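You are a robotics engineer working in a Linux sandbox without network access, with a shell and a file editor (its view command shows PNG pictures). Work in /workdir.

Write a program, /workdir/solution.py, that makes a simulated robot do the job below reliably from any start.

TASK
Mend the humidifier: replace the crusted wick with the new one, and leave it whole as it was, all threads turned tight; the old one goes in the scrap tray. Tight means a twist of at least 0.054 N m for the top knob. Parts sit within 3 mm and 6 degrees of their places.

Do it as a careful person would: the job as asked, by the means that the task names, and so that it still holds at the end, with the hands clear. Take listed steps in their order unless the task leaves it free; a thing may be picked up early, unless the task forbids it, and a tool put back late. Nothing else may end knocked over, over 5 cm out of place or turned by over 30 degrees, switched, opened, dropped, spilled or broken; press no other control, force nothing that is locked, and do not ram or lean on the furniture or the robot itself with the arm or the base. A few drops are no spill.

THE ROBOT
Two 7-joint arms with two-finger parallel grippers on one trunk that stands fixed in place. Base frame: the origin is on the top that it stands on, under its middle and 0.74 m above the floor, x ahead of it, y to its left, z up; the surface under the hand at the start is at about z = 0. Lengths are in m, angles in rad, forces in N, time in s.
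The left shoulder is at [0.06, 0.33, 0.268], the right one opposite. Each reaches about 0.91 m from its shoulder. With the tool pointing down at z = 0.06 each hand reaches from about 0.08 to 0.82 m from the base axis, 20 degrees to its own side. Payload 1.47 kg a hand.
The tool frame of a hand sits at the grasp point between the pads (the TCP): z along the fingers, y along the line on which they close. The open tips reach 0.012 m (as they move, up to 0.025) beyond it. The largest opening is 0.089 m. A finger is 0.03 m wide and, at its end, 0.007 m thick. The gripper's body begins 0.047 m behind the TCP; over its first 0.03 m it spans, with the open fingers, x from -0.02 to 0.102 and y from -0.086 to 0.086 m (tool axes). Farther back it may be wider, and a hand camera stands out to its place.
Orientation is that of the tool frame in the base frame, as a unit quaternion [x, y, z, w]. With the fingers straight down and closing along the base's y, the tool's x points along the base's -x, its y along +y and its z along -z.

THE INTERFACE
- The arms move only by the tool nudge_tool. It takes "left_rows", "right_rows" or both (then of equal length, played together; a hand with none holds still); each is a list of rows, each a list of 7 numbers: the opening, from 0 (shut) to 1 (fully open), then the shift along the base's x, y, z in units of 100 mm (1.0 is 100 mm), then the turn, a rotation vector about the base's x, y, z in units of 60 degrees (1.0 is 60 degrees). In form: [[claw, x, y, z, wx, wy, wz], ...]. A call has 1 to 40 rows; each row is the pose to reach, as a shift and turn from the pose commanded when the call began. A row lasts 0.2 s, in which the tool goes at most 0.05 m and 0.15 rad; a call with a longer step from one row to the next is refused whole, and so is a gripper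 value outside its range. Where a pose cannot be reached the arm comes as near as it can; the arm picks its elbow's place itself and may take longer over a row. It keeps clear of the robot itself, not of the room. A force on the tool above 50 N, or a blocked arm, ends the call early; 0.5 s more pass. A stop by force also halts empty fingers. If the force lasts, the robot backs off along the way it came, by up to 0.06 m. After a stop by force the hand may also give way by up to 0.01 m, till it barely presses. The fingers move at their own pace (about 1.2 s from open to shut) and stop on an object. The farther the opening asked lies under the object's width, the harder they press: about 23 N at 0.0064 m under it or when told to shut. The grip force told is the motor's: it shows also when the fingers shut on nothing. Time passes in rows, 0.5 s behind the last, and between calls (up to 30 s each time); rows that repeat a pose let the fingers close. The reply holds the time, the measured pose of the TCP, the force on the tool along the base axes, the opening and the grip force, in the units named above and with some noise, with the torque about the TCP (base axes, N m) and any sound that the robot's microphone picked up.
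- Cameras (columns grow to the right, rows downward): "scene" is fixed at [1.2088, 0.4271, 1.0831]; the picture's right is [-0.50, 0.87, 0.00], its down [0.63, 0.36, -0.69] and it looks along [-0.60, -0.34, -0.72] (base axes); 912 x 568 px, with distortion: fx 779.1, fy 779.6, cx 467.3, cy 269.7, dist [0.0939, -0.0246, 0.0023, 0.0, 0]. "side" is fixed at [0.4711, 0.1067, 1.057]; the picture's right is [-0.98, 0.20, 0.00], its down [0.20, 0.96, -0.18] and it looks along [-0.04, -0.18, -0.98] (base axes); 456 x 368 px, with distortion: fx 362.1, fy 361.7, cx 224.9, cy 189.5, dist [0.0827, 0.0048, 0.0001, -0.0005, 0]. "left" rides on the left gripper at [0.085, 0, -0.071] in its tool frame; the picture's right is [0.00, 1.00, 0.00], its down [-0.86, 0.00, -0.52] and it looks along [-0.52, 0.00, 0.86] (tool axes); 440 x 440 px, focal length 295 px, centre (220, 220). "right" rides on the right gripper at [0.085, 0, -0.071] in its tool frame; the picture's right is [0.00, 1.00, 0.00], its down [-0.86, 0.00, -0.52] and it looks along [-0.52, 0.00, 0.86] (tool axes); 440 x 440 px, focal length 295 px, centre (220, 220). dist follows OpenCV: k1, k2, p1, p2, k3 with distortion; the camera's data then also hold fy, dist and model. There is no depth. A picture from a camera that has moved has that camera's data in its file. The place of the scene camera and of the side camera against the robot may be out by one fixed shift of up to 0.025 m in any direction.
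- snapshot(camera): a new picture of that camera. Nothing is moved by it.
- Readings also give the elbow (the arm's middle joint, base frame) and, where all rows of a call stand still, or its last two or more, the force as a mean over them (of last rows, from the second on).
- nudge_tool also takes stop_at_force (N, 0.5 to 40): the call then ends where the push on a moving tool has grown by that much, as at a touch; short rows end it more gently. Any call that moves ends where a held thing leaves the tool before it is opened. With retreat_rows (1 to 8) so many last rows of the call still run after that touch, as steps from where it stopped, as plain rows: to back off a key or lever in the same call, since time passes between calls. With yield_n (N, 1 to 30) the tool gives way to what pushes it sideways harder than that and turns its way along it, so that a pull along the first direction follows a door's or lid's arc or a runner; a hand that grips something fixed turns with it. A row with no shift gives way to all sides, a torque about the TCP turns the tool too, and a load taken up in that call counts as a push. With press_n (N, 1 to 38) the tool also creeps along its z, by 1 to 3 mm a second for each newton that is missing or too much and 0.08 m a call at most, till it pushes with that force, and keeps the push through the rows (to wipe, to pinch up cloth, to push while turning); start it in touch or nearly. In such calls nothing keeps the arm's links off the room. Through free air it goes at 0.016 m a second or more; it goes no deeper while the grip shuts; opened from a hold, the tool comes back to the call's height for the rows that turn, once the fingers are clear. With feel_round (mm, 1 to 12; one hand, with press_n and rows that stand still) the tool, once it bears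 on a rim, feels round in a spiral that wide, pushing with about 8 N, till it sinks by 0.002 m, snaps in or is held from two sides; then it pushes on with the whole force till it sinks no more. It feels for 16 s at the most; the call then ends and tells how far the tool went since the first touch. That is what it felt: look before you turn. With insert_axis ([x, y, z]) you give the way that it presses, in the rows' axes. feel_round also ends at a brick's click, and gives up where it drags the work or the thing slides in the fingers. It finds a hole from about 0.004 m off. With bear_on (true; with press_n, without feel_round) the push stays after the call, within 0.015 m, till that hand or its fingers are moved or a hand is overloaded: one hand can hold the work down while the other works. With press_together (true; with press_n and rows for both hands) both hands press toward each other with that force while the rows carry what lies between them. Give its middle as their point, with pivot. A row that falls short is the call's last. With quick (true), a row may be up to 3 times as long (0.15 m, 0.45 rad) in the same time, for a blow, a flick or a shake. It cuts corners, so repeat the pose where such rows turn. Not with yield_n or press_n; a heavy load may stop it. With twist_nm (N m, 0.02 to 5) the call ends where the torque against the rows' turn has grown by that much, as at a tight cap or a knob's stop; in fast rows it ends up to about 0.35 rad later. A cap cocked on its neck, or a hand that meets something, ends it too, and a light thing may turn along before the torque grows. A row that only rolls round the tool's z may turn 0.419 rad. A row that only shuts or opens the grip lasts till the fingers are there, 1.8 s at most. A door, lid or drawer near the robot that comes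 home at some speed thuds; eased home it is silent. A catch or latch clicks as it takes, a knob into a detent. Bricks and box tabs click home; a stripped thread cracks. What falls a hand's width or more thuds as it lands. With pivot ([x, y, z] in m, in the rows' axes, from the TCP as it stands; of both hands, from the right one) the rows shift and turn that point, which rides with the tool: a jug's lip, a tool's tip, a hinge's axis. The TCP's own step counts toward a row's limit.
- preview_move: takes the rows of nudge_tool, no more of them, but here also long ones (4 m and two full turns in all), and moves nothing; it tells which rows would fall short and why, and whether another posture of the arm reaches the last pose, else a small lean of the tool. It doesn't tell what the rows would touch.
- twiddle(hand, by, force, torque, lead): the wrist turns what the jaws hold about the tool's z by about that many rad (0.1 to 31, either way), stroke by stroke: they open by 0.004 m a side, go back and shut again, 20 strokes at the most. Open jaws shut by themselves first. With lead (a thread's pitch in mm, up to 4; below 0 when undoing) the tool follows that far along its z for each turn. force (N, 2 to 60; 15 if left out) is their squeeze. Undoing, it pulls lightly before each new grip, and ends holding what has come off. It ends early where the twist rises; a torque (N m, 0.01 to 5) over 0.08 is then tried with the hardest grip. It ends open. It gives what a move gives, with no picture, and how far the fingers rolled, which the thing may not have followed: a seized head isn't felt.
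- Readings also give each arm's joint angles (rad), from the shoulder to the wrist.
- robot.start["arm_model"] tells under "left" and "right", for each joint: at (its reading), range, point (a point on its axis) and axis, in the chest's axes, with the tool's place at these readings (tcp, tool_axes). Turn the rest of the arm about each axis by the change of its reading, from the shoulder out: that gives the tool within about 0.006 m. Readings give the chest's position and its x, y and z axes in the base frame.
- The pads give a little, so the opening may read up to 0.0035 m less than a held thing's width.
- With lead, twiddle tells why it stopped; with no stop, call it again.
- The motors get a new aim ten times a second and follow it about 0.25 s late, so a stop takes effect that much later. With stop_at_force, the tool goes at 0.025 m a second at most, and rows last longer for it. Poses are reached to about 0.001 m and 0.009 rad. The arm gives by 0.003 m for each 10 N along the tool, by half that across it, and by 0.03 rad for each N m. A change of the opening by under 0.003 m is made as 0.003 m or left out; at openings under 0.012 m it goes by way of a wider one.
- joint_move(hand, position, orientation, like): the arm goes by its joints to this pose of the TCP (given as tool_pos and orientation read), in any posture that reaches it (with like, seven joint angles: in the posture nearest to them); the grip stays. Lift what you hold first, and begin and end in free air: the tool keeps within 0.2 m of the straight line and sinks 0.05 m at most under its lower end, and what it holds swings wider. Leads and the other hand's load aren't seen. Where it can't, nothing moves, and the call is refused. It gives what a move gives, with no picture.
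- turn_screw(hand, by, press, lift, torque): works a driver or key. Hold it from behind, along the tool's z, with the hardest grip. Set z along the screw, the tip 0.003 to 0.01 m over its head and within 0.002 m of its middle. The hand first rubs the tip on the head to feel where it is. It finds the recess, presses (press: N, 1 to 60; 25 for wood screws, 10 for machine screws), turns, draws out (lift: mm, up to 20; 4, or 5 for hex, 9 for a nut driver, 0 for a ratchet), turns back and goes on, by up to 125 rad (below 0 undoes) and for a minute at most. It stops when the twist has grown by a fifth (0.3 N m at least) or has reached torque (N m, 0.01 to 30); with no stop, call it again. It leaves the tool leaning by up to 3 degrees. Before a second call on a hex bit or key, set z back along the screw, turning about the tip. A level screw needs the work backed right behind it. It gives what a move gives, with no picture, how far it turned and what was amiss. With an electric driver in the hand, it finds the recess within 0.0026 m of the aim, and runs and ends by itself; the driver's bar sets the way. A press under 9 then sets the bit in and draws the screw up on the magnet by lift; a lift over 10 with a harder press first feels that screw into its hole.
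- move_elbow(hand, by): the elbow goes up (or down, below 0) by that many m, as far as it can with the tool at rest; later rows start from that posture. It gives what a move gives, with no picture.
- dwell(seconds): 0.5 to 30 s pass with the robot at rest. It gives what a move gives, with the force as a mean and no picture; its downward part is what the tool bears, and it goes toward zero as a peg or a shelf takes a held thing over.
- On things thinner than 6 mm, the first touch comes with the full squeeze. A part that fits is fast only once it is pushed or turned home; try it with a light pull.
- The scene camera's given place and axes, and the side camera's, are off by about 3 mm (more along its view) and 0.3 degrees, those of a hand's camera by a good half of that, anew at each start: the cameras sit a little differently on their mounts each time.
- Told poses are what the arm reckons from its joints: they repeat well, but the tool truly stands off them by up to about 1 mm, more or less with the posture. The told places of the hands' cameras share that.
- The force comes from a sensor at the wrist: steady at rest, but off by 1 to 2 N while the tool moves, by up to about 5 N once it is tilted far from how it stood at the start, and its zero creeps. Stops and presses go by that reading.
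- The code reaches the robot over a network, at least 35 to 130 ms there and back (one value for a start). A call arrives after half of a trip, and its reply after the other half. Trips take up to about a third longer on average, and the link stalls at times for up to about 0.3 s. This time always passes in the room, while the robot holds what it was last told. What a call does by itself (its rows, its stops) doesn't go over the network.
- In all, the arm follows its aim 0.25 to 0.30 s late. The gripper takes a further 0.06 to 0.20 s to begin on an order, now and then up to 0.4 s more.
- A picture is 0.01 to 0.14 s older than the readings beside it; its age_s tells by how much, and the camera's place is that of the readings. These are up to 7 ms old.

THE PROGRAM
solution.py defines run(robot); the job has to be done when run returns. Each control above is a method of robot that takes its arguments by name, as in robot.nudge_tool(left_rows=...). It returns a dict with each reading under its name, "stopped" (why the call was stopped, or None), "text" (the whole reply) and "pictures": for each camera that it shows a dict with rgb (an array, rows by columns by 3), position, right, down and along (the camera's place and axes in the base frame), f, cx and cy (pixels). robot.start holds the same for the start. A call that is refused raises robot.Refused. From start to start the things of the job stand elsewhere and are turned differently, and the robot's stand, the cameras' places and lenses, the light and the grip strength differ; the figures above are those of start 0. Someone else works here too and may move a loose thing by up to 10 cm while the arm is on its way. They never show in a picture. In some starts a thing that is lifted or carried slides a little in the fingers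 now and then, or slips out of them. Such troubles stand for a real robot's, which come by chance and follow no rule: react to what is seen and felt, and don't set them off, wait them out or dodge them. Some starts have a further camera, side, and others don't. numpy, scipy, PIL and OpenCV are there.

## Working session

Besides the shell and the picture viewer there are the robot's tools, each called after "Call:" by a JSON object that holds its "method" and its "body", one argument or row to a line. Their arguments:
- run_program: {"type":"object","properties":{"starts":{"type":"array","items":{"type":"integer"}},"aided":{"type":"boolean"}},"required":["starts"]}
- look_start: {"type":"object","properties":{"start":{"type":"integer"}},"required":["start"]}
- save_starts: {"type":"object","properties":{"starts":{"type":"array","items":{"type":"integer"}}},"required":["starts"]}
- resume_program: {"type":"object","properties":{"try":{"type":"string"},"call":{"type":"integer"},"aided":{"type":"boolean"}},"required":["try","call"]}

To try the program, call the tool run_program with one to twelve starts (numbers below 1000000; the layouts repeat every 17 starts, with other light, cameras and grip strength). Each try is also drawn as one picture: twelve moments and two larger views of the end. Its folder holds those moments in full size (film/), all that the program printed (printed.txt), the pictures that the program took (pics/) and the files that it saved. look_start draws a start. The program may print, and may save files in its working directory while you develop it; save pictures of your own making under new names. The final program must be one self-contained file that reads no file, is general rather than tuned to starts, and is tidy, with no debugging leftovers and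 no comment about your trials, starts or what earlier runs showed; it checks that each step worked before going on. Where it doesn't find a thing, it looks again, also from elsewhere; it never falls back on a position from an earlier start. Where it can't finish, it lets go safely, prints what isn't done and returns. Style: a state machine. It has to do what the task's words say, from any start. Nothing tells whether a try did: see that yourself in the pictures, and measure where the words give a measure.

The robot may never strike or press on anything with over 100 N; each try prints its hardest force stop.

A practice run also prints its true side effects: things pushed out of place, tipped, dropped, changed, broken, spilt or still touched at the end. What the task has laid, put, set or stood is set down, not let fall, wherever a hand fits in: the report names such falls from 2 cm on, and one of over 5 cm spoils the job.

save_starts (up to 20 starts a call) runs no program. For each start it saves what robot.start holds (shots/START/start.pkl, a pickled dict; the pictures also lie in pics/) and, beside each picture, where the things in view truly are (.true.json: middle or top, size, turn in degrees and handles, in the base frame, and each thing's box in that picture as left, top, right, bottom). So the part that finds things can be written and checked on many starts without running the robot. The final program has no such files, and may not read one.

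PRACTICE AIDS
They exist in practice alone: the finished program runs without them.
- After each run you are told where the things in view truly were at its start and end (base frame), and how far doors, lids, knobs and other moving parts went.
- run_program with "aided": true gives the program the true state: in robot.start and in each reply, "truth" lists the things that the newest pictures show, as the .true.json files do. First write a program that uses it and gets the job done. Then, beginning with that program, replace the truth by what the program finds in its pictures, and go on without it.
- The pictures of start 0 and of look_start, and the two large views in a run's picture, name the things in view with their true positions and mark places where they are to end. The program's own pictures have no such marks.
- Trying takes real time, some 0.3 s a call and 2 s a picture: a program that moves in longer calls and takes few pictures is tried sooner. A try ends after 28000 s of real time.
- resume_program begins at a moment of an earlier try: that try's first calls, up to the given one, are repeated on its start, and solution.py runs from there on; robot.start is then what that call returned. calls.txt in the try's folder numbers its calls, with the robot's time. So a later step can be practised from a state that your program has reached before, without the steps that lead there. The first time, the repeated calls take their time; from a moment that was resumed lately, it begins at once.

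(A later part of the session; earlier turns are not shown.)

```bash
        seen = sight(view, KNOB, world.knob(), (1e-4, 1e-4, 0.003), (0, 0, 0))
        if not seen.sure:
            world.stack, world.lying[KNOB], world.astray = world.stack[:-1], world.on_floor(world.base), KNOB
            raise Lost("the knob is not on the rod")
        world.knob_rise = seen.pose.position[2] - world.seat(KNOB).position[2]

    def grip_knob(self, way):
        """Winds the open hand back for a stroke this way, and centres it on the knob."""
        hand, worker, world = self.hand, self.worker, self.world
        hold, above = intended_hold(KNOB, 0), world.knob().shifted(UP * 0.03)
        around = worker.held is KNOB
        if not around:
            azimuth = azimuth_of(hand.aim) if tilt_of(hand.aim) < 0.02 else hand.azimuth_at(above.position, SWINGS[0])
            worker.travel(tool_for(hold, above, azimuth), open_for(KNOB))
        worker.held = None
        hand.roll(hand.roll_room(-way), opening=KNOB.width + 0.009)
        self.see_knob()
        tool = tool_for(hold, world.knob(), azimuth_of(hand.aim))
        if around:
            worker.go((tool, SLOW))
        elif worker.feel((tool.shifted(UP * 0.02), SLOW), (tool, SLOW), force=6):
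            raise Setback("the hand met something over the knob")
        worker.grip(KNOB, world.knob())

    def stroke(self, angle, **options):
        """Turns the held knob along its thread, bearing down on it; returns why it stopped early, or None."""
        rise = angle * PITCH / (2 * np.pi)
        stopped = self.hand.roll(angle, rise, press_n=PRESS, **options)
        self.world.knob_rise = np.clip(self.world.knob_rise + rise, 0, THREAD_LENGTH)
        return stopped

    def knob_is_free(self):
        """Whether the held knob rises without the humidifier's weight."""
        hand, worker = self.hand, self.worker
        start = hand.pose.position[2]
        for _ in range(8):
            worker.go((hand.aim.shifted(UP * 0.002), FEEL))
            if worker.load() > HEAVY:
                worker.go((hand.aim.shifted(-UP * 0.002), FEEL))
                return False
            if hand.pose.position[2] > start + 0.003:
                return True
        return False

    def unscrew(self):
        hand, world = self.hand, self.world
        for _ in range(16):
            self.grip_knob(UNDO)
            self.tight = False
            self.stroke(hand.roll_room(UNDO))
            if world.knob_rise > THREAD_LENGTH - 0.0005 and self.knob_is_free():
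                world.stack = world.stack[:-1]
                self.worker.lift()
                return self.decide
        raise Stuck("the knob doesn't come off")

    def start_knob(self):
        """Sets the held knob on the rod's tip and turns it till the thread has it."""
        hand, worker, world = self.hand, self.worker, self.world
        for offset in PROBES[:7]:
            worker.go(*worker.rise())
            hand.roll(hand.roll_room(UNDO))
            azimuth = azimuth_of(hand.aim)
            worker.aim_at_rod(azimuth)
            worker.settle(worker.over_rod(azimuth, 0.004, offset))
            worker.feel((hand.aim.shifted(-UP * 0.012), 0.0015), force=3)
            hand.roll(hand.roll_room(DO_UP), per_row=ROW_TURN, about=worker.held_pose().position, press_n=PRESS)
            worker.check_hold()
            worker.look()
            rise = worker.held_pose().position[2] - world.seat(KNOB).position[2]
            if rise < THREAD_LENGTH + 0.0015:
                world.stack, world.knob_rise = (*world.stack, KNOB), min(rise, THREAD_LENGTH)
                return self.screw
        raise Misheld("the knob doesn't take the thread")

    def screw(self):
        hand, world = self.hand, self.world
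        for _ in range(16):
            self.grip_knob(DO_UP)
            if world.knob_rise > 1.2 * PITCH:
                self.stroke(hand.roll_room(DO_UP), twist_nm=0.15)
            elif self.tighten():
                self.worker.let_go()
                self.see_knob()
                if world.knob_rise > 0.002:
                    raise Stuck("the knob binds above its seat")
                self.tight = True
                return self.decide
        raise Stuck("the knob doesn't get tight")

    def tighten(self):
        """Turns slowly up to the seat and then in small steps; tells whether the twist has come to what is tight."""
        hand, idle = self.hand, self.hand.twist
        for _ in range(8):
            if hand.roll_room(DO_UP) > -0.3:
                break
            if self.stroke(max(hand.roll_room(DO_UP), -4.6), per_row=0.12, twist_nm=0.06):
                for _ in range(5):
                    self.stroke(DO_UP * 0.1, per_row=0.05)
                    if hand.twist - idle >= TIGHT:
                        return True
        return False

    # the parts

    def take(self, part, place, tilts, posts, find, first=None):
        """Grips the part with the first of these leans for which the hand has room."""
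        for tilt in tilts:
            hold = intended_hold(part, tilt)
            tool = self.worker.stance(part, hold, place, posts, first)
            if tool:
                self.worker.take(part, hold, tool, find)
                return
        raise Stuck(f"the hand can't get at the {part.name}")

    def take_off(self):
        """Lifts the topmost part off the rod."""
        worker, world = self.worker, self.world
        part = world.stack[-1]
        self.take(part, world.seat(part), world.rod_tilts(part), world.posts(BOWL), worker.find_mounted)
        worker.azimuths[part, "rod"] = azimuth_of(self.hand.aim)
        world.stack = world.stack[:-1]
        worker.lift()
        return self.decide

    def fetch(self):
        """Picks up the part that is astray, or else the one that is wanted next."""
        worker, world = self.worker, self.world
        part = world.astray or self.wanted()
        place, tilts = world.lying[part], world.rod_tilts(part)
        tilts, posts = (tilts, world.posts(BOWL, part)) if world.on_rod(place) else (
            [*tilts, *OTHER_TILTS], world.posts(part))
        try:
            self.take(part, place, tilts, posts, worker.find_lying, worker.azimuths.get((part, "lying")))
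        except Setback:
            world.astray = part
            raise
        del world.lying[part]
        world.astray = None
        worker.lift()
        return self.decide

    def park(self):
        """Sets the held part down where it can wait."""
        worker, world, part = self.worker, self.world, self.worker.held
        place = world.parking_spot(part, worker.hold)
        tool = worker.stance(part, worker.hold, place, world.posts(part))
        if not tool:
            world.obstacles.append([*place.position[:2], 0, 0])
            raise Setback(f"the arm can't set the {part.name} down there")
        worker.set_down(place, azimuth_of(tool))
        return self.decide

    def scrap(self):
        """Sets the old wick down in the tray."""
        worker, world = self.worker, self.world
        tool = worker.stance(OLD_WICK, worker.hold, Pose(world.tray.position), world.posts("tray"))
        if not tool:
            raise Misheld("the hand can't bring the old wick to the scrap tray")
        worker.travel(worker.overhead(tool))
        worker.find_tray()
        worker.set_down(Pose(world.tray.position), azimuth_of(tool))
        return self.decide

    def mount(self):
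        """Threads the held part on the rod, lowers it to its seat and sees that it sits there."""
        worker, world, part = self.worker, self.world, self.worker.held
        tool = worker.stance(part, worker.hold, world.seat(part), world.posts(BOWL), worker.azimuths.get((part, "rod")))
        if not tool or np.abs(np.subtract(part.tilts, hold_tilt(worker.hold))).min() > 8:
            raise Misheld(f"the {part.name} can't go on the rod as it is held")
        azimuth = azimuth_of(tool)
        worker.travel(worker.overhead(tool))
        if part is KNOB:
            return self.start_knob
        worker.find_base()
        worker.aim_at_rod(azimuth)
        hanging = self.hand.force
        worker.enter_rod(azimuth)
        worker.slide_home(azimuth, hanging)
        world.stack += (part,)
        worker.let_go()
        view = worker.look()
        worker.find_base(view)
        seen = sight(view, part, world.seat(part), (0.001, 0.001, 0.003), (0.02, 0.02, 0))
        if not seen.sure or seen.pose.position[2] > world.seat(part).position[2] + 0.0025 or seen.pose.lean > 0.04:
            world.stack, world.lying[part], world.astray = world.stack[:-1], world.on_floor(world.base), part
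            raise Lost(f"the {part.name} is not on its seat")
        return self.decide

    def recover(self):
        """Finds the part that is astray, so that it can be picked up again."""
        worker, world, part = self.worker, self.world, self.world.astray
        worker.go((self.hand.aim, 1), *worker.rise(), opening=open_for(part))
        pose = worker.find_astray(part)
        if not pose:
            raise Stuck(f"the {part.name} is not to be seen")
        if part in REVERSIBLE and pose.axes[:, 2] @ (self.hand.shoulder - pose.position) < 0:
            pose = pose.turned(np.pi * pose.axes[:, 0], pose.to_world(UP * part.shape.height / 2))
        world.lying[part] = world.settled(pose)
        return self.decide

    def inspect(self):
        """Has a last look at the humidifier and the tray, from a height that leaves the hand clear of them."""
        worker, world = self.worker, self.world
        worker.find_base()
        worker.travel(worker.overhead(self.hand.upright_at(world.tray.position), 0.1))
        worker.find_tray()
        worker.find_lying(OLD_WICK)
        if self.wanted():
            return self.decide
        print("The humidifier has its new wick and is closed tight; the old wick is in the scrap tray.")
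        return None

    # giving up

    def let_go_safely(self):
        """Sets down what the hand holds, if need be right where it is, and takes the hand clear."""
        hand, worker = self.hand, self.worker
        if worker.held and worker.held not in self.world.stack:
            with suppress(Setback, Stuck, self.robot.Refused):
                self.park()
        with suppress(Setback, self.robot.Refused):
            if worker.held:
                worker.feel((hand.aim.shifted(-UP * (worker.held_pose().position[2] + 0.01)), SLOW))
                worker.let_go()
        with suppress(Setback, self.robot.Refused):
            worker.travel(worker.overhead(hand.aim, 0.08))

    def left_undone(self):
        world = self.world
        missing = [part.name for part in ASSEMBLY if part not in world.stack]
        if OLD_WICK not in world.lying or not world.in_tray(world.lying[OLD_WICK]):
            yield "the old wick is not in the scrap tray"
        if missing:
            yield "not mounted: " + ", ".join(missing)
        if not self.tight:
            yield "the knob is not tight"
        if self.home is not None:
            yield "the humidifier is not back in its place"

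    def give_up(self, reason):
        print(f"The job is not done, as {reason}.")
        if self.worker:
            self.let_go_safely()
            for item in self.left_undone():
                print(f" - {item}")


def run(robot):
    job, setbacks = Job(robot), Counter()
    state = job.survey
    while state:
        try:
            state = state()
        except Setback as setback:
            print(f"Setback: {setback}.")
            setbacks[str(setback)] += 1
            if setbacks[str(setback)] > PATIENCE:
                state = job.give_up(setback)
            else:
                state = {Lost: job.recover, Misheld: job.park}.get(type(setback), job.decide)
        except (Stuck, robot.Refused) as trouble:
            state = job.give_up(trouble)
EOF
python3 - <<'EOF'
def sub(path, old, new, count=1):
    s = open(path).read()
    assert old in s, (path, old)
    open(path, 'w').write(s.replace(old, new, count))
H = 'src/hand.py'
sub(H, '''def clearance(''', '''def lowest(spheres):
    return (spheres[:, 2] - spheres[:, 3]).min()


def clearance(''')
sub(H, '''        self.opening, self.force = float(self.read("opening")), self.read("wrist_force")
''', '''        self.opening = float(self.read("opening"))
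        self.force, self.twist = self.read("wrist_force"), self.read("wrist_torque")[2]
''')
sub(H, '''    def spare(self, tool):''', '''    def upright_at(self, point):
        """The pose at this point with the fingers straight down and the wrist at ease."""
        return Pose(point, tool_axes(self.azimuth_at(point, EASY_SWING)))

    def spare(self, tool):''')
sub(H, 'ROW_TURN, ROW_ROLL = 0.14, 0.41\n', 'ROW_TURN, ROW_ROLL = 0.14, 0.41\nEASY_SWING = np.radians(45)\n')
s = open('src/worker.py').read()
s = s.replace('Pose(point, tool_axes(self.hand.azimuth_at(point, SWINGS[0])))', 'self.hand.upright_at(point)').replace('SWINGS[0]', 'EASY_SWING')
open('src/worker.py', 'w').write(s)
s = open('src/job.py').read().replace('SWINGS[0]', 'EASY_SWING'); open('src/job.py', 'w').write(s)
EOF
./build.sh && python3 -m pyflakes solution.py 2>/dev/null; awk 'length>120' solution.py | wc -l; wc -l solution.py
```

```text
1
1732 solution.py
```

```bash
cd /workdir; ls; cat build.sh; cat exp/devlog.py; wc -l src/*.py
```

```text
build.sh
exp
pics
runs
shots
solution.py
src
start0
tmp
#!/bin/bash
cd /workdir
cat src/vision.py src/parts.py src/hand.py src/plan.py src/worker.py src/job.py > solution.py
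if [ "$1" = dev ]; then cat exp/devlog.py >> solution.py; fi
python3 -m py_compile solution.py && rm -rf __pycache__


# ================= DEV LOG =================
import sys, time, pickle, traceback
np.set_printoptions(precision=1, suppress=True, linewidth=200)
TRUE = {'humidifier': 'humidifier water bowl', 'old wick': 'crusted wick', 'new wick': 'new wick', 'retainer': 'wick retainer', 'fan': 'fan cartridge',
        'spacer': 'spacer', 'housing': 'humidifier housing', 'deflector': 'air deflector', 'knob': 'top knob'}
DEV = {'calls': 0, 'pics': 0, 'truth': [], 't': 0, 'sights': [], 'quiet': 0}
_LOG = open('log.txt', 'w'); _print = print
def log(*a): _print(*a, file=_LOG, flush=True)
def print(*a): _print(*a); log(*a)
def _true(name):
    for t in DEV['truth']:
        if TRUE.get(name, '?') in t['name'] and 'centre' in t: return t
def _chain(n=3):
    f = sys._getframe(2); out = []
    while f and len(out) < n:
        if f.f_code.co_name not in ('<genexpr>', '<listcomp>', 'wrapper', 'go', 'feel', 'move', 'nudge'): out.append(f.f_code.co_name)
        f = f.f_back
    return '<'.join(out)
_sight = sight
def sight(view, part, guess, *a, **k):
    seen = _sight(view, part, guess, *a, **k)
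    if DEV['quiet']: return seen
    t = _true(part.name); err = ''
    if t:
        h = t['foot_top_z']; mid = seen.pose.to_world(UP * (ROD_TOP if part.name == 'humidifier' else part.shape.height / 2))
        err = 'ERR %s z %.1f ttilt %s' % ((mid[:2] - t['centre'][:2]) * 1000, (seen.pose.position[2] - h[0]) * 1000, t['tilt'])
    log('      see p%d %s %s d%s lean %.1f e%.2f c%.2f %s [%s]' % (getattr(view, 'no', -1), part.name, seen.pose.position * 1000, (seen.pose.position - guess.position) * 1000, np.degrees(seen.pose.lean), seen.edges, seen.tint, err, _chain(3)))
    DEV['sights'].append(dict(pic=getattr(view, 'no', -1), part=part.name, cam=(view.camera.position, view.camera.axes), guess=(guess.position, guess.axes), pose=(seen.pose.position, seen.pose.axes),
                              edges=seen.edges, tint=seen.tint, true=t, why=_chain(3), stack=[p.name for p in DEV['job'].world.stack] if DEV.get('job') and DEV['job'].world else None, tool=getattr(view, 'tool', None), mat=view.mat_tone))
    return seen
_look = Hand.look
def look(self, picture=None):
    v = _look(self, picture); v.no = DEV['calls'] if picture is None else 0; v.tool = (self.pose.position, self.pose.axes, self.opening, self.side); return v
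Hand.look = look
_nudge = Hand.nudge
def nudge(self, rows, end, **o):
    st = _nudge(self, rows, end, **o); r = self.reply; snd = [l for l in r['text'].split('\n') if 'sound' in l or 'heard' in l]
    log('   %d t%.1f %s n%d p%s miss%s az%.0f sw%.0f ti%.0f F%s Tz%.2f o%.1f %s%s%s [%s]' % (DEV['calls'], r['time_s'], self.side[0], len(rows), self.pose.position * 1000, (self.pose.position - end.position) * 1000, np.degrees(azimuth_of(self.pose)), np.degrees(self.swing(self.pose)),
          np.degrees(tilt_of(self.pose)), self.read('wrist_force'), self.read('wrist_torque')[2], self.opening * 1000, ','.join(k[:5] for k in o), ' STOP:' + st[:110] if st else '', ' SOUND:%s' % snd if snd else '', _chain(2)))
    return st
Hand.nudge = nudge
def _state(name):
    f = getattr(Job, name)
    def wrapper(self, *a):
        DEV['job'] = self
        log('== %s call %d t%.0f cpu%.0f held=%s stack=%d' % (name, DEV['calls'], DEV['t'], time.process_time(), self.worker and self.worker.held and self.worker.held.name, len(self.world.stack) if self.world else -1))
        if name == 'recover' and self.worker.held:
            r = self.hand.robot; r.dwell(seconds=1.0); r.snapshot(camera='scene'); print('   SLIP truth', _true(self.worker.held.name) if self.worker.held else None, 'last', self.worker.held_pose().position * 1000)
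        try: return f(self, *a)
        finally:
            if name == 'calibrate': m = CAMERA.inverse().then(self.hand.camera); log('   mount mm', m.position * 1000, 'mrad', rotvec(m.axes) * 1000)
    setattr(Job, name, wrapper)
for _n in 'survey calibrate bring_closer put_back unscrew start_knob screw take_off fetch park scrap mount recover inspect'.split(): _state(_n)
class Spy:
    def __init__(self, robot): self._r = robot
    def __getattr__(self, name):
        f = getattr(self._r, name)
        if name in ('start', 'Refused') or not callable(f): return f
        def call(*a, **k):
            DEV['calls'] += 1
            rep = f(*a, **k)
            if 'truth' in rep: DEV['truth'] = rep['truth']
            DEV['t'] = rep.get('time_s', DEV['t'])
            if name == 'preview_move' and 'every row is in reach' not in rep: log('   PREVIEW', rep['text'][:300])
            return rep
        return call
_run = run
def run(robot):
    DEV['truth'] = robot.start.get('truth', [])
    try: _run(Spy(robot))
    except Exception: print(traceback.format_exc())
    print('END t', DEV['t'], 'calls', DEV['calls'], 'cpu', time.process_time())
    pickle.dump(DEV['sights'], open('sights.pkl', 'wb'))
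  195 src/hand.py
  410 src/job.py
  288 src/parts.py
  178 src/plan.py
  366 src/vision.py
  295 src/worker.py
 1732 total
```

```bash
cd /workdir; cat src/vision.py src/parts.py
```

```text
"""Replaces the crusted wick of a humidifier.

One arm, the one away from the leaflet, unscrews the knob, lifts the parts off the rod one by one and parks
them, sets the old wick in the scrap tray, threads the new wick and the parts back on, and tightens the knob.
Things are found by fitting their outlines to the hand camera's pictures, before every grasp and insertion.
"""
from collections import Counter
from contextlib import suppress
from dataclasses import dataclass
from functools import lru_cache
from itertools import chain

import cv2
import numpy as np
from scipy.ndimage import maximum_filter
from scipy.spatial.transform import Rotation

UP = np.array([0.0, 0.0, 1.0])
ZERO = np.zeros(3)
EYE = np.eye(3)


class Stuck(Exception):
    """The job can't go on."""


class Setback(Exception):
    """A step didn't work, and is to be planned again from where things are now."""


class Misheld(Setback):
    """The held part has to be set down and taken anew."""


class Lost(Setback):
    """The part that is astray has to be looked for."""


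# ---------------------------------------------------------------- geometry

def turn(vector):
    return Rotation.from_rotvec(vector).as_matrix()


def rotvec(matrix):
    return Rotation.from_matrix(matrix).as_rotvec()


def unit(v):
    return v / (np.linalg.norm(v, axis=-1, keepdims=True) + 1e-12)


def wrap(angle, period=2 * np.pi):
    return (angle + period / 2) % period - period / 2


def heading(angle):
    return np.stack([np.cos(angle), np.sin(angle), np.zeros_like(angle)], -1)


def apart(a, b):
    """The level distance between points."""
    return np.linalg.norm(a[..., :2] - b[..., :2], axis=-1)


def lattice(xs, ys, z=0.0):
    x, y = np.meshgrid(xs, ys, indexing="ij")
    return np.stack([x, y, np.full_like(x, z)], -1)


class Pose:
    """A place and its axes; for a part, the middle of its foot with z along its hole."""

    def __init__(self, position, axes=EYE):
        self.position, self.axes = np.array(position, float), axes

    def to_world(self, points):
        return points @ self.axes.T + self.position

    def to_local(self, points):
        return (points - self.position) @ self.axes

    def shifted(self, shift):
        return Pose(self.position + shift, self.axes)

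    def at_height(self, z):
        return Pose([*self.position[:2], z], self.axes)

    def turned(self, vector, about):
        rotation = turn(vector)
        return Pose(about + rotation @ (self.position - about), rotation @ self.axes)

    def then(self, other):
        return Pose(self.to_world(other.position), self.axes @ other.axes)

    def inverse(self):
        return Pose(-self.position @ self.axes, self.axes.T)

    @property
    def lean(self):
        return np.arccos(np.clip(self.axes[2, 2], -1, 1))


# ---------------------------------------------------------------- pictures

class View:
    """A picture, the pose of its camera (x right, y down, z along) and the pixels that are to be ignored."""

    def __init__(self, picture, camera=None, hidden=None, mat_tone=None):
        if camera is None:
            axes = np.column_stack([picture["right"], picture["down"], picture["along"]])
            camera = Pose(picture["position"], Rotation.from_matrix(axes).as_matrix())
        self.camera, self.mat_tone = camera, mat_tone
        self.smooth = cv2.GaussianBlur(picture["rgb"].astype(np.float32), (0, 0), 0.7)
        self.height, self.width = self.smooth.shape[:2]
        self.hidden = np.zeros((self.height, self.width), bool) if hidden is None else hidden
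        self.focal = np.array([picture["f"], picture.get("fy", picture["f"])], float)
        self.centre = np.array([picture["cx"], picture["cy"]], float) - 0.5
        self.dist = np.array(picture.get("dist", np.zeros(5)), float)
        level = cv2.GaussianBlur(np.sqrt(self.smooth + 10), (0, 0), 0.8)
        dx, dy = cv2.Sobel(level, -1, 1, 0, ksize=1), cv2.Sobel(level, -1, 0, 1, ksize=1)
        self.slopes = np.dstack([(dx * dx).sum(2), (dx * dy).sum(2), (dy * dy).sum(2)])

    def project(self, points):
        local = self.camera.to_local(points)
        xy = local[..., :2] / np.maximum(local[..., 2:], 1e-5)
        if self.dist.any():
            k1, k2, p1, p2, k3 = self.dist
            x, y = xy[..., 0], xy[..., 1]
            r2 = np.minimum(x * x + y * y, 1.5)
            gain = 1 + r2 * (k1 + r2 * (k2 + r2 * k3))
            xy = np.stack([x * gain + 2 * p1 * x * y + p2 * (r2 + 2 * x * x),
                           y * gain + 2 * p2 * x * y + p1 * (r2 + 2 * y * y)], -1)
        return np.clip(xy * self.focal + self.centre, -9000, 9000)

    def shows(self, pixels):
        col, row = np.rint(pixels[..., 0]).astype(int), np.rint(pixels[..., 1]).astype(int)
        inside = (col >= 3) & (col < self.width - 3) & (row >= 3) & (row < self.height - 3)
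        return inside & ~self.hidden[np.clip(row, 0, self.height - 1), np.clip(col, 0, self.width - 1)]

    def hide(self, points):
        """Ignores the pixels that the hull of these points covers."""
        mask = np.zeros(self.hidden.shape, np.uint8)
        cv2.fillConvexPoly(mask, cv2.convexHull(np.rint(self.project(points)).astype(np.int32)), 1)
        self.hidden = self.hidden | (cv2.dilate(mask, np.ones((7, 7), np.uint8)) > 0)

    @staticmethod
    def sample(image, pixels):
        flat = pixels.reshape(-1, 2).astype(np.float32)
        count = len(flat)
        flat = np.pad(flat, ((0, 1024 - count % 1024), (0, 0))).reshape(-1, 1024, 2)
        values = cv2.remap(image, flat, None, cv2.INTER_LINEAR, borderMode=cv2.BORDER_REPLICATE)
        return values.reshape((-1,) + image.shape[2:])[:count].reshape(pixels.shape[:-1] + image.shape[2:])

    def tones(self, pixels):
        """Redness, blueness and brightness as logarithms, so that light and colour cast only add to them."""
        red, green, blue = np.moveaxis(np.log(self.sample(self.smooth, pixels) + 6), -1, 0)
        return np.stack([red - green, blue - green, (red + green + blue) / 3], -1)

    def likeness(self, points, colour):
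        """How like the colour (0 to 1) the picture is at each point, and whether the point shows."""
        pixels = self.project(points)
        middle, spread = colour
        off = (self.tones(pixels) - self.mat_tone - middle) / spread
        shown = self.shows(pixels)
        return np.exp(-0.5 * (off ** 2).sum(-1)) * shown, shown

    def normals(self, points, tangents):
        pixels = self.project(points)
        along = unit(self.project(points + 1e-4 * tangents) - pixels)
        return pixels, np.column_stack([-along[:, 1], along[:, 0]])

    def edge_match(self, pixels, normals):
        """How well each set of pixels (last axes: point, xy) lies on edges with these normals."""
        (nx, ny), slopes = normals.T, self.sample(self.slopes, pixels)
        across = slopes[..., 0] * nx * nx + 2 * slopes[..., 1] * nx * ny + slopes[..., 2] * ny * ny
        along = slopes[..., 0] + slopes[..., 2] - across
        strength = np.sqrt(np.maximum(across - 6 * along, 0)) * self.shows(pixels)
        return (strength / (strength + 0.6)).mean(-1)

    def best_shift(self, pixels, normals, reach):
        """The shift (px) that lays an outline best on the edges, and how well it does."""
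        steps = np.arange(-reach, reach + 0.1, 1.5)
        shifts = lattice(steps, steps)[..., :2].reshape(-1, 2)
        every = len(pixels) // 200 + 1
        score = self.edge_match(pixels[::every] + shifts[:, None], normals[::every])
        score *= 1 - 0.1 * (shifts ** 2).sum(1) / reach ** 2
        return shifts[score.argmax()], score.max()

    def edges_near(self, pixels, normals, reach):
        """The offset (px) along each normal to the likeliest colour edge, and that edge's strength."""
        steps = np.arange(-reach - 1.5, reach + 1.51, 0.5)
        across = np.column_stack([normals[:, 1], -normals[:, 0]])
        line = pixels[:, None] + steps[None, :, None] * normals[:, None]
        colour = sum(self.sample(self.smooth, line + k * across[:, None]) for k in (-1, 0, 1)) / 3
        level = np.sqrt(colour + 10)
        slope = np.linalg.norm(level[:, 2:] - level[:, :-2], axis=2)
        plain = np.linalg.norm(colour[:, 2:] - colour[:, :-2], axis=2)
        peak = (plain[:, 1:-1] >= plain[:, :-2]) & (plain[:, 1:-1] > plain[:, 2:])
        where = steps[2:-2]
        merit = np.sqrt(slope[:, 1:-1]) * peak * np.exp(-0.5 * (where / (0.8 * reach)) ** 2)
        best, rows = merit.argmax(1), np.arange(len(pixels))
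        before, at, after = plain[rows, best], plain[rows, best + 1], plain[rows, best + 2]
        fine = 0.25 * (before - after) / np.minimum(before - 2 * at + after, -1e-6)
        return where[best] + np.clip(fine, -0.25, 0.25), slope[rows, best + 1] * peak[rows, best]


class Shape:
    """A solid of revolution about z, from closed anticlockwise (radius, height) profiles in mm.

    Blockers hide edges and show none of their own; wires are further edges, as points and tangents in m.
    """

    CELL = 0.00025

    def __init__(self, profiles, blockers=(), wires=None):
        self.profiles = [np.array(p, float) / 1000 for p in profiles]
        self.blockers = [np.array(p, float) / 1000 for p in blockers]
        self.wires = wires
        self.radius, self.height = np.vstack(self.profiles + self.blockers).max(0)
        self.solid = self.raster(self.profiles)
        self.cover = self.raster(self.profiles + self.blockers)

    def raster(self, profiles):
        grid = np.zeros((int(self.height / self.CELL) + 3, int(self.radius / self.CELL) + 3), np.uint8)
        for profile in profiles:
            cv2.fillPoly(grid, [np.rint(profile / self.CELL).astype(np.int32)], 1)
        return cv2.erode(grid, np.ones((3, 3), np.uint8)) > 0

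    def in_sight(self, points, eye, grid):
        rays = unit(eye - points)
        far = np.hypot(2 * self.radius, self.height)
        steps = np.concatenate([np.arange(0.0003, 0.012, 0.0006), np.arange(0.012, far, 0.0015)])
        march = points[:, None] + steps[None, :, None] * rays[:, None]
        col = np.rint(np.hypot(march[..., 0], march[..., 1]) / self.CELL).astype(int)
        row = np.rint(march[..., 2] / self.CELL).astype(int)
        inside = (row >= 0) & (row < grid.shape[0]) & (col < grid.shape[1])
        return ~(inside & grid[np.clip(row, 0, grid.shape[0] - 1), np.minimum(col, grid.shape[1] - 1)]).any(1)

    def outline(self, eye, spacing):
        """Points and tangents of the rims and silhouettes that show from `eye`, in the shape's own frame."""
        off_axis, bearing = np.hypot(eye[0], eye[1]) + 1e-9, np.arctan2(eye[1], eye[0])
        points, tangents = [], []
        for profile in self.profiles:
            sides = np.roll(profile, -1, 0) - profile
            outward = unit(np.column_stack([sides[:, 1], -sides[:, 0]]))
            for i, (r, z) in enumerate(profile):
                if r > 0:
                    phi = np.linspace(0, 2 * np.pi, max(12, int(2 * np.pi * r / spacing)), endpoint=False)
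                    lit = [n[0] * (off_axis * np.cos(phi) - r) + n[1] * (eye[2] - z) > 0
                           for n in (outward[i - 1], outward[i])]
                    sharp = outward[i - 1] @ outward[i] < 0.8
                    phi = phi[(lit[0] != lit[1]) | (lit[0] & sharp)] + bearing
                    points.append(r * heading(phi) + z * UP)
                    tangents.append(heading(phi + np.pi / 2))
                n = outward[i]
                cosine = (r * n[0] - n[1] * (eye[2] - z)) / (n[0] * off_axis) if n[0] > 0.05 else 2
                if abs(cosine) < 1:
                    count = int(np.linalg.norm(sides[i]) / spacing)
                    rz = profile[i] + np.outer((np.arange(count) + 0.5) / max(count, 1), sides[i])
                    for phi in bearing + np.arccos(cosine) * np.array([-1, 1]):
                        points.append(np.outer(rz[:, 0], heading(phi)) + np.outer(rz[:, 1], UP))
                        tangents.append(np.tile(unit(sides[i, 0] * heading(phi) + sides[i, 1] * UP), (count, 1)))
        points, tangents = np.vstack(points), np.vstack(tangents)
        seen = self.in_sight(points, eye, self.cover)
        points, tangents = points[seen], tangents[seen]
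        if self.wires is not None:
            every = max(1, int(spacing / 0.001))
            wire, along = self.wires[0][::every], self.wires[1][::every]
            seen = self.in_sight(wire, eye, self.solid)
            points, tangents = np.vstack([points, wire[seen]]), np.vstack([tangents, along[seen]])
        return points, tangents

    def outline_in(self, view, pose):
        """The edges that the view shows, some 3 pixels apart, in the shape's own frame."""
        eye = pose.to_local(view.camera.position)
        points, tangents = self.outline(eye, 3 * np.linalg.norm(eye - UP * self.height / 2) / view.focal[0])
        shown = view.shows(view.project(pose.to_world(points)))
        return points[shown], tangents[shown]

    def filling(self, count):
        """Points spread through the solid."""
        rows, cols = np.nonzero(self.solid)
        weights = np.cumsum(cols + 1.0)
        pick = np.searchsorted(weights, (np.arange(count) + 0.5) / count * weights[-1])
        return self.CELL * (cols[pick, None] * heading(2.4 * np.arange(count)) + rows[pick, None] * UP)

    def hull(self):
        corners = np.vstack(self.profiles + self.blockers)
        ring = heading(np.linspace(0, 2 * np.pi, 24, endpoint=False))
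        return (corners[:, :1, None] * ring + corners[:, 1:, None] * UP).reshape(-1, 3)


def fit(scene, spread, slack=9):
    """Finds the values for which `scene(values)`, a list of (view, shape, pose), lies on the pictures' edges.

    The values start at zero, are expected within `spread`, and the outlines within `slack` pixels.
    Returns the values and the share of the outlines that found an edge.
    """
    values, spread = np.zeros(len(spread)), np.array(spread)
    for reach in (4, 3, 2):
        marks = []
        for view, shape, pose in scene(values):
            points, tangents = shape.outline_in(view, pose)
            if len(points) < 12:
                return values, 0.0
            pixels, normals = view.normals(pose.to_world(points), tangents @ pose.axes.T)
            if slack:
                pixels = pixels + view.best_shift(pixels, normals, slack)[0]
            offset, strength = view.edges_near(pixels, normals, reach)
            marks.append((points, pixels + normals * offset[:, None], normals, strength))

        def misses(trial):
            return np.concatenate([((view.project(pose.to_world(points)) - edges) * normals).sum(1)
                                   for (view, _, pose), (points, edges, normals, _) in zip(scene(trial), marks)])

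        strength = np.concatenate([mark[3] for mark in marks])
        trust = np.clip(strength, 0, 0.8) * (strength > 0.2)
        miss = misses(values)
        slopes = np.column_stack([(misses(values + 0.01 * step) - miss) / 0.01 for step in np.diag(spread)])
< truncated lines 321-356 >
...he picture's edges."""
    points, tangents = shape.outline_in(view, guess)
    if len(points) < 12:
        return guess
    every = len(points) // 120 + 1
    points = guess.to_world(points[::every])
    _, normals = view.normals(points, tangents[::every] @ guess.axes.T)
    steps = np.arange(-span, span, max(2 * np.linalg.norm(guess.position - view.camera.position) / view.focal[0],
                                       span / 22))
    shifts = lattice(steps, steps).reshape(-1, 3)
    return guess.shifted(shifts[view.edge_match(view.project(points + shifts[:, None]), normals).argmax()])


# ---------------------------------------------------------------- the things

def colour(middle, spread):
    """A colour as View.tones gives it, relative to the board's green mat."""
    return np.array(middle), np.array(spread)


MAT = colour((0, 0, 0), (0.04, 0.035, 0.5))
WOOD = colour((0.29, -0.17, 0.3), (0.045, 0.06, 0.4))
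RED = colour((0.95, -0.05, 0), (0.25, 0.12, 0.6))
TEAL = colour((-0.45, 0.11, -0.2), (0.19, 0.06, 0.6))
WHITE = colour((0.135, 0.035, 0.5), (0.045, 0.045, 0.45))
GREY = colour((0.1, 0.1, 0.1), (0.04, 0.035, 0.45))
BLACK = colour((0.14, 0.07, -0.6), (0.055, 0.055, 0.5))
YELLOW = colour((0.29, -0.75, -0.1), (0.09, 0.25, 0.6))
BLUE = colour((-0.12, 0.48, -0.25), (0.14, 0.17, 0.6))
BROWN = colour((0.29, -0.26, -0.7), (0.09, 0.13, 0.55))


@dataclass(frozen=True, eq=False)
class Part:
    name: str
    shape: Shape
    colour: tuple
    seat: float = 0.0       # its foot over the bowl's foot, when mounted
    width: float = 0.0      # where the fingers take it
    grip: float = 0.0       # the fingers' lowest corner over its foot
    tilts: tuple = ()       # the hand's leans (degrees) at which it clears the rod
    entry: float = 0.0      # where the rod enters it, over its foot


def tube(hole, radius, height):
    return [(hole, 0), (radius, 0), (radius, height), (hole, height)]


def flanged(hole, radius, thickness, hub, height):
    return [(hole, 0), (radius, 0), (radius, thickness), (hub, thickness), (hub, height), (hole, height)]


def fan_blades():
    """The straight edges of the seven pitched blades, as points 1 mm apart and their tangents."""
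    points, tangents = [], []
    pitched = turn([0.386, 0, 0])
    for start, end in (((17.5, -5.2), (34, -9.5)), ((17.5, 5.2), (34, 9.5)), ((38.5, -6), (38.5, 6))):
        line = np.linspace([*start, 0], [*end, 0], int(np.linalg.norm(np.subtract(end, start)))) @ pitched.T
        for k in range(7):
            spun = (line + 5.6 * UP) @ turn(UP * k * 2 * np.pi / 7).T / 1000
            points.append(spun)
            tangents.append(np.tile(unit(spun[-1] - spun[0]), (len(spun), 1)))
    return np.vstack(points), np.vstack(tangents)


ROD_TOP = 0.169
ROD = [(0, 30), (3.9, 30), (3.9, 168), (3, 169), (0, 169)]
BOWL = Part("bowl", Shape([[(0, 0), (60.7, 0), (62, 3), (62, 35.6), (57.8, 35.6), (57, 7.6), (0, 7.6)]]), TEAL)
OLD_WICK = Part("old wick", Shape([tube(9.8, 27, 59.5)]), BROWN, 0.008, 0.052, 0.038, (40,))
NEW_WICK = Part("new wick", OLD_WICK.shape, WHITE, 0.008, 0.052, 0.038, (40,))
RETAINER = Part("retainer", Shape([flanged(4.3, 29.1, 2.1, 10.7, 14.4)]), BLUE, 0.068, 0.0213, 0.0045, (40,))
FAN = Part("fan", Shape([tube(4.2, 15.8, 23.3)], [tube(15, 39, 11)], fan_blades()), BLACK, 0.083, 0.0312, 0.012, (40,))
SPACER = Part("spacer", Shape([tube(4.4, 10, 15.1)]), YELLOW, 0.107, 0.02, 0.0035, (0, 12, 25))
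HOUSING = Part("housing", Shape([[(0, 5.7), (62, 5.7), (61.9, 28), (60.2, 46), (57.5, 64), (54.4, 80), (50, 94.7),
                                  (41.8, 96.7), (41.8, 94.7), (0, 94.7)],
                                 [(4.3, 92), (14, 92), (14, 109.4), (4.3, 109.4)]], [tube(54, 57, 5.7)]),
               WHITE, 0.030, 0.028, 0.099, (0, 12, 25), entry=0.094)
DEFLECTOR = Part("deflector", Shape([flanged(4, 40, 2.1, 11.8, 16)]), GREY, 0.140, 0.024, 0.005, (0, 12, 25))
KNOB = Part("knob", Shape([[(0, 0), (13.8, 0), (13.8, 12.4), (11, 16.5), (0, 16.5)]]), TEAL, 0.158, 0.0277, 0.0035, (0,))
REVERSIBLE = (OLD_WICK, NEW_WICK, SPACER)
MOUNTED = (RETAINER, FAN, SPACER, HOUSING, DEFLECTOR, KNOB)

BOARD_TOP = 0.009
TRAY_FLOOR, TRAY_RIM = 0.013, 0.031
TRAY_HALF = np.array([0.065, 0.055, 0.0])


def seated(part, lower=0.0):
    """The part's profiles and blockers (mm) at its seat, over a foot that lies `lower` (m) above the bowl's."""
    lift = [0, part.seat - lower]
    return [[(p + lift) * 1000 for p in group] for group in (part.shape.profiles, part.shape.blockers)]


@lru_cache(maxsize=None)
def humidifier(stack):
    """The bowl and rod with these parts on; the loose-fitting inner parts only hide edges."""
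    profiles, blockers = [ROD], []
    for part in (BOWL, *stack):
        solid, rest = seated(part)
        (profiles if part in (BOWL, HOUSING, DEFLECTOR, KNOB) else blockers).extend(solid)
        blockers.extend(rest)
    return Part("humidifier", Shape(profiles, blockers), WHITE if HOUSING in stack else TEAL)


@lru_cache(maxsize=None)
def colour_points(part):
    """Points that have the part's colour, and points just around it, in its own frame."""
    radius, height = part.shape.radius, part.shape.height
    inner = part.shape.filling(40)
    if part.name == "humidifier":
        inner = inner[(inner[:, 2] > 0.036) == (part.colour is WHITE)]
        height = inner[:, 2].max()
    ring = (radius + 0.008) * heading(np.linspace(0, 2 * np.pi, 12, endpoint=False))
    return inner, np.vstack([ring, ring + UP * height])


ADRIFT = (0.005, 0.005, 0.005), (0.12, 0.12, 0.12)
LEANS = [ZERO] + [lean * heading(2 * np.pi * k / count)
                  for lean, count in ((0.25, 5), (0.55, 9), (0.9, 12), (np.pi / 2, 16)) for k in range(count)]


@dataclass
class Sighting:
    pose: Pose
    edges: float
    tint: float

    @property
    def score(self):
        return self.edges * min(1.0, self.tint / 0.3)

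    @property
    def sure(self):
        return self.edges > 0.8 or (self.edges > 0.5 and self.tint > 0.15)


def best_spin(view, shape, guess, slack):
    """The guess, turned about its own axis so that the fan's blades lie best on the picture."""
    def merit(pose):
        points, tangents = shape.outline_in(view, pose)
        if len(points) < 12:
            return 0.0
        return view.best_shift(*view.normals(pose.to_world(points), tangents @ pose.axes.T), slack)[1]

    return max((guess.then(Pose(ZERO, turn(UP * k * 0.09))) for k in range(-5, 5)), key=merit)


def sight(view, part, guess, shift=(0.006, 0.006, 0.0007), tilt=(0.003, 0.003, 0), axes=EYE, slack=9):
    """Fits the part near the guess; by default it stands upright on a surface of known height."""
    if part.shape.wires is not None:
        guess, tilt = best_spin(view, part.shape, guess, slack), (*tilt[:2], 0.1)
    pose, edges = fit_pose(view, part.shape, guess, shift, tilt, axes, slack)
    like, shown = view.likeness(pose.to_world(colour_points(part)[0]), part.colour)
    return Sighting(pose, edges, like.sum() / max(shown.sum(), 1) if shown.any() else edges)


def sight_held(view, part, guess, tool):
    """Fits a part between the fingers, where it may have slid along the pads and turned about their line."""
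    free = (0.003, 0.0007, 0.003), (0.025, 0.09, 0.01), tool.axes
    seen = sight(view, part, guess, *free)
    if seen.edges > 0.85:
        return seen
    slid = [guess.turned(pitch * tool.axes[:, 1], tool.to_world(0.01 * UP)).shifted(slide * tool.axes[:, 2])
            for pitch in (-0.12, 0, 0.12) for slide in (0, 0.007)]
    other = max((sight(view, part, pose, *free, slack=20) for pose in slid), key=lambda other: other.edges)
    other = sight(view, part, other.pose, *free)
    return other if other.edges > seen.edges + 0.1 else seen


def search(view, part, guess, span, allowed):
    """The best sighting of the part, standing as in the guess within `span` (m) of it; None if there is none."""
    steps = np.arange(-span, span, max(0.005, part.shape.radius / 5))
    places = lattice(steps, steps) + guess.position
    inner, outer = (points @ guess.axes.T for points in colour_points(part))
    found = []
    for place in peaks(colour_score(view, part.colour, inner, outer, places) * allowed(places), places):
        near = slide_onto_edges(view, part.shape, Pose(place, guess.axes), 0.8 * part.shape.radius + 0.006)
        found.append(sight(view, part, near, (0.008, 0.008, 0.003), slack=6))
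    found = [seen for seen in found if seen.edges > 0.65 and seen.tint > 0.15 and allowed(seen.pose.position)]
    return max(found, key=lambda seen: seen.score, default=None)


def search_all(views, *where):
    """Searches several views, and believes the sighting that most of them agree on."""
    found = [seen for seen in (search(view, *where) for view in views) if seen]
    return max(found, default=None, key=lambda seen: seen.score + sum(
        other.score for other in found if apart(other.pose.position, seen.pose.position) < 0.015))


def search_fallen(views, part, around, span):
    """The pose of a part that may lean, lie on its side or rest on something; None if it isn't seen."""
    steps = np.arange(-span, span, max(0.006, part.shape.radius / 4))
    places = np.stack([lattice(steps, steps) + [*around[:2], z] for z in np.arange(0, 0.18, 0.012)])
    score = np.mean([[colour_score(view, part.colour, *colour_points(part), level) for level in places]
                     for view in views], 0)
    found = []
    for place in peaks(score, places, 3):
        view = max(views, key=lambda view: colour_score(view, part.colour, *colour_points(part), place))
        guesses = [Pose(place).turned(lean, place + UP * part.shape.height / 2) for lean in LEANS]
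        rough = sorted((sight(view, part, guess, *ADRIFT, slack=18) for guess in guesses), key=lambda seen: -seen.score)
        for seen in rough[:4]:
            checks = [sight(other, part, seen.pose, *ADRIFT) for other in views]
            found.append((sum(check.score for check in checks), max(checks, key=lambda check: check.score)))
    best = max(found, key=lambda entry: entry[0], default=(0, None))[1]
    return best.pose if best and best.sure else None


def search_tray(views, around, span):
    """The scrap tray's pose from its red, within `span` (m) of a point; None if the views don't show it."""
    steps = np.arange(-span, span, 0.004)
    cells = lattice(steps, steps) + [*around[:2], TRAY_RIM - 0.006]
    red, other = np.zeros(cells.shape[:2]), np.zeros(cells.shape[:2])
    for view in views:
        like, shown = view.likeness(cells, RED)
        red, other = red + (like > 0.1), other + (shown & (like <= 0.1))
    votes = np.sign(2 * red - other).astype(np.float32)
    stencil = lattice(*[np.arange(-24, 25) * 0.004] * 2)
    best, pose = 0.45, None
    for yaw in np.radians(np.arange(-90, 90, 10)):
        beyond = (np.abs(stencil @ turn(UP * yaw)) - TRAY_HALF)[..., :2].max(-1)
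        kernel = ((beyond < 0) * 1.0 - 0.5 * ((beyond >= 0) & (beyond < 0.012))) / np.sum(beyond < 0)
        score = cv2.filter2D(votes, -1, kernel, borderType=cv2.BORDER_CONSTANT)
        i, j = np.unravel_index(score.argmax(), score.shape)
        if score[i, j] > best:
            best, pose = score[i, j], Pose([*cells[i, j, :2], TRAY_FLOOR], turn(UP * yaw))
    return pose


# ---------------------------------------------------------------- the bench

def mat_tone(view):
    """The mat's tone in this camera: the commonest greenish one in front of the robot."""
    pixels = view.project(lattice(np.arange(0.25, 0.75, 0.005), np.arange(-0.18, 0.18, 0.005), BOARD_TOP))
    tones = view.tones(pixels[view.shows(pixels)])
    tries = lattice(np.arange(-0.24, 0.07, 0.01), np.arange(-0.26, 0.07, 0.01))[..., :2].reshape(-1, 2)
    near = np.linalg.norm(tones[::3, None, :2] - tries, axis=2) < 0.025
    return np.median(tones[::3][near[:, near.sum(0).argmax()]], 0)


class Bench:
    """The board, the bare table beside it and the leaflet that stands on its other side."""

    CELL = 0.005
    RIM = 0.008
    LEAFLET_TOP = 0.27
    LEAFLET_SLOPE = 2.0

    def __init__(self, views):
        self.cells = lattice(np.arange(0, 1, self.CELL), np.arange(-0.5, 0.5, self.CELL))
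        mat, _ = self.marked(views, self.cells + UP * BOARD_TOP, MAT)
        count, labels, stats, _ = cv2.connectedComponentsWithStats(mat.astype(np.uint8))
        if count < 2:
            raise Stuck("the board is not to be seen")
        corners = self.cells[labels == 1 + stats[1:, cv2.CC_STAT_AREA].argmax()][:, :2]
        middle, sides, angle = cv2.minAreaRect(corners.astype(np.float32))
        yaw = wrap(np.radians(angle) + (np.pi / 2 if sides[1] > sides[0] else 0), np.pi)
        self.board = Pose([*middle, BOARD_TOP], turn(UP * yaw))
        self.half = np.array([max(sides), min(sides)]) / 2 + self.RIM
        wood, _ = self.marked(views, self.cells, WOOD)
        table = (wood | (self.beyond_board(self.cells) < 0.03)).astype(np.uint8)
        self.to_edge = cv2.distanceTransform(table, cv2.DIST_L2, 5) * self.CELL
        strips = {side: self.strip(side, views) for side in (1, -1)}
        self.free_side = min(strips, key=lambda side: strips[side][1].mean())
        self.leaflet = self.posts(*strips[-self.free_side])

    @staticmethod
    def marked(views, points, tone):
        """Where any of the views shows the colour at a lattice of points, and where any shows them at all."""
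        likes, shown = zip(*(view.likeness(points, tone) for view in views))
        found = cv2.medianBlur((np.max(likes, 0) > 0.12).astype(np.uint8), 5)
        return found > 0, np.any(shown, 0)

    def strip(self, side, views):
        """A lattice on the table beside a long edge of the board, and where something covers it."""
        along = np.arange(-self.half[0] - 0.1, self.half[0] + 0.2, self.CELL)
        out = side * (self.half[1] + np.arange(0.01, 0.17, self.CELL))
        points = self.board.to_world(lattice(along, out, -BOARD_TOP))
        wood, shown = self.marked(views, points, WOOD)
        return points, shown & ~wood

    def posts(self, points, covered):
        """The leaning leaflet as upright cylinders (x, y, radius, top)."""
        top = np.minimum(self.LEAFLET_SLOPE * self.CELL * np.cumsum(covered, 1), self.LEAFLET_TOP)
        posts = np.dstack([points[..., :2], np.full(top.shape, 0.008), top])[::4, ::4]
        return posts[covered[::4, ::4]]

    def beyond_board(self, points):
        return (np.abs(self.board.to_local(points))[..., :2] - self.half).max(-1)

    def on_board(self, points):
        return self.beyond_board(points) < 0

    def open_at(self, points):
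        """Whether a thing could lie there: anywhere but in the leaflet."""
        return self.free_side * self.board.to_local(points)[..., 1] > -self.half[1] - 0.03

    def surface(self, points):
        """The points, put down on the board or the table."""
        return points * [1, 1, 0] + UP * BOARD_TOP * self.on_board(points)[..., None]
```

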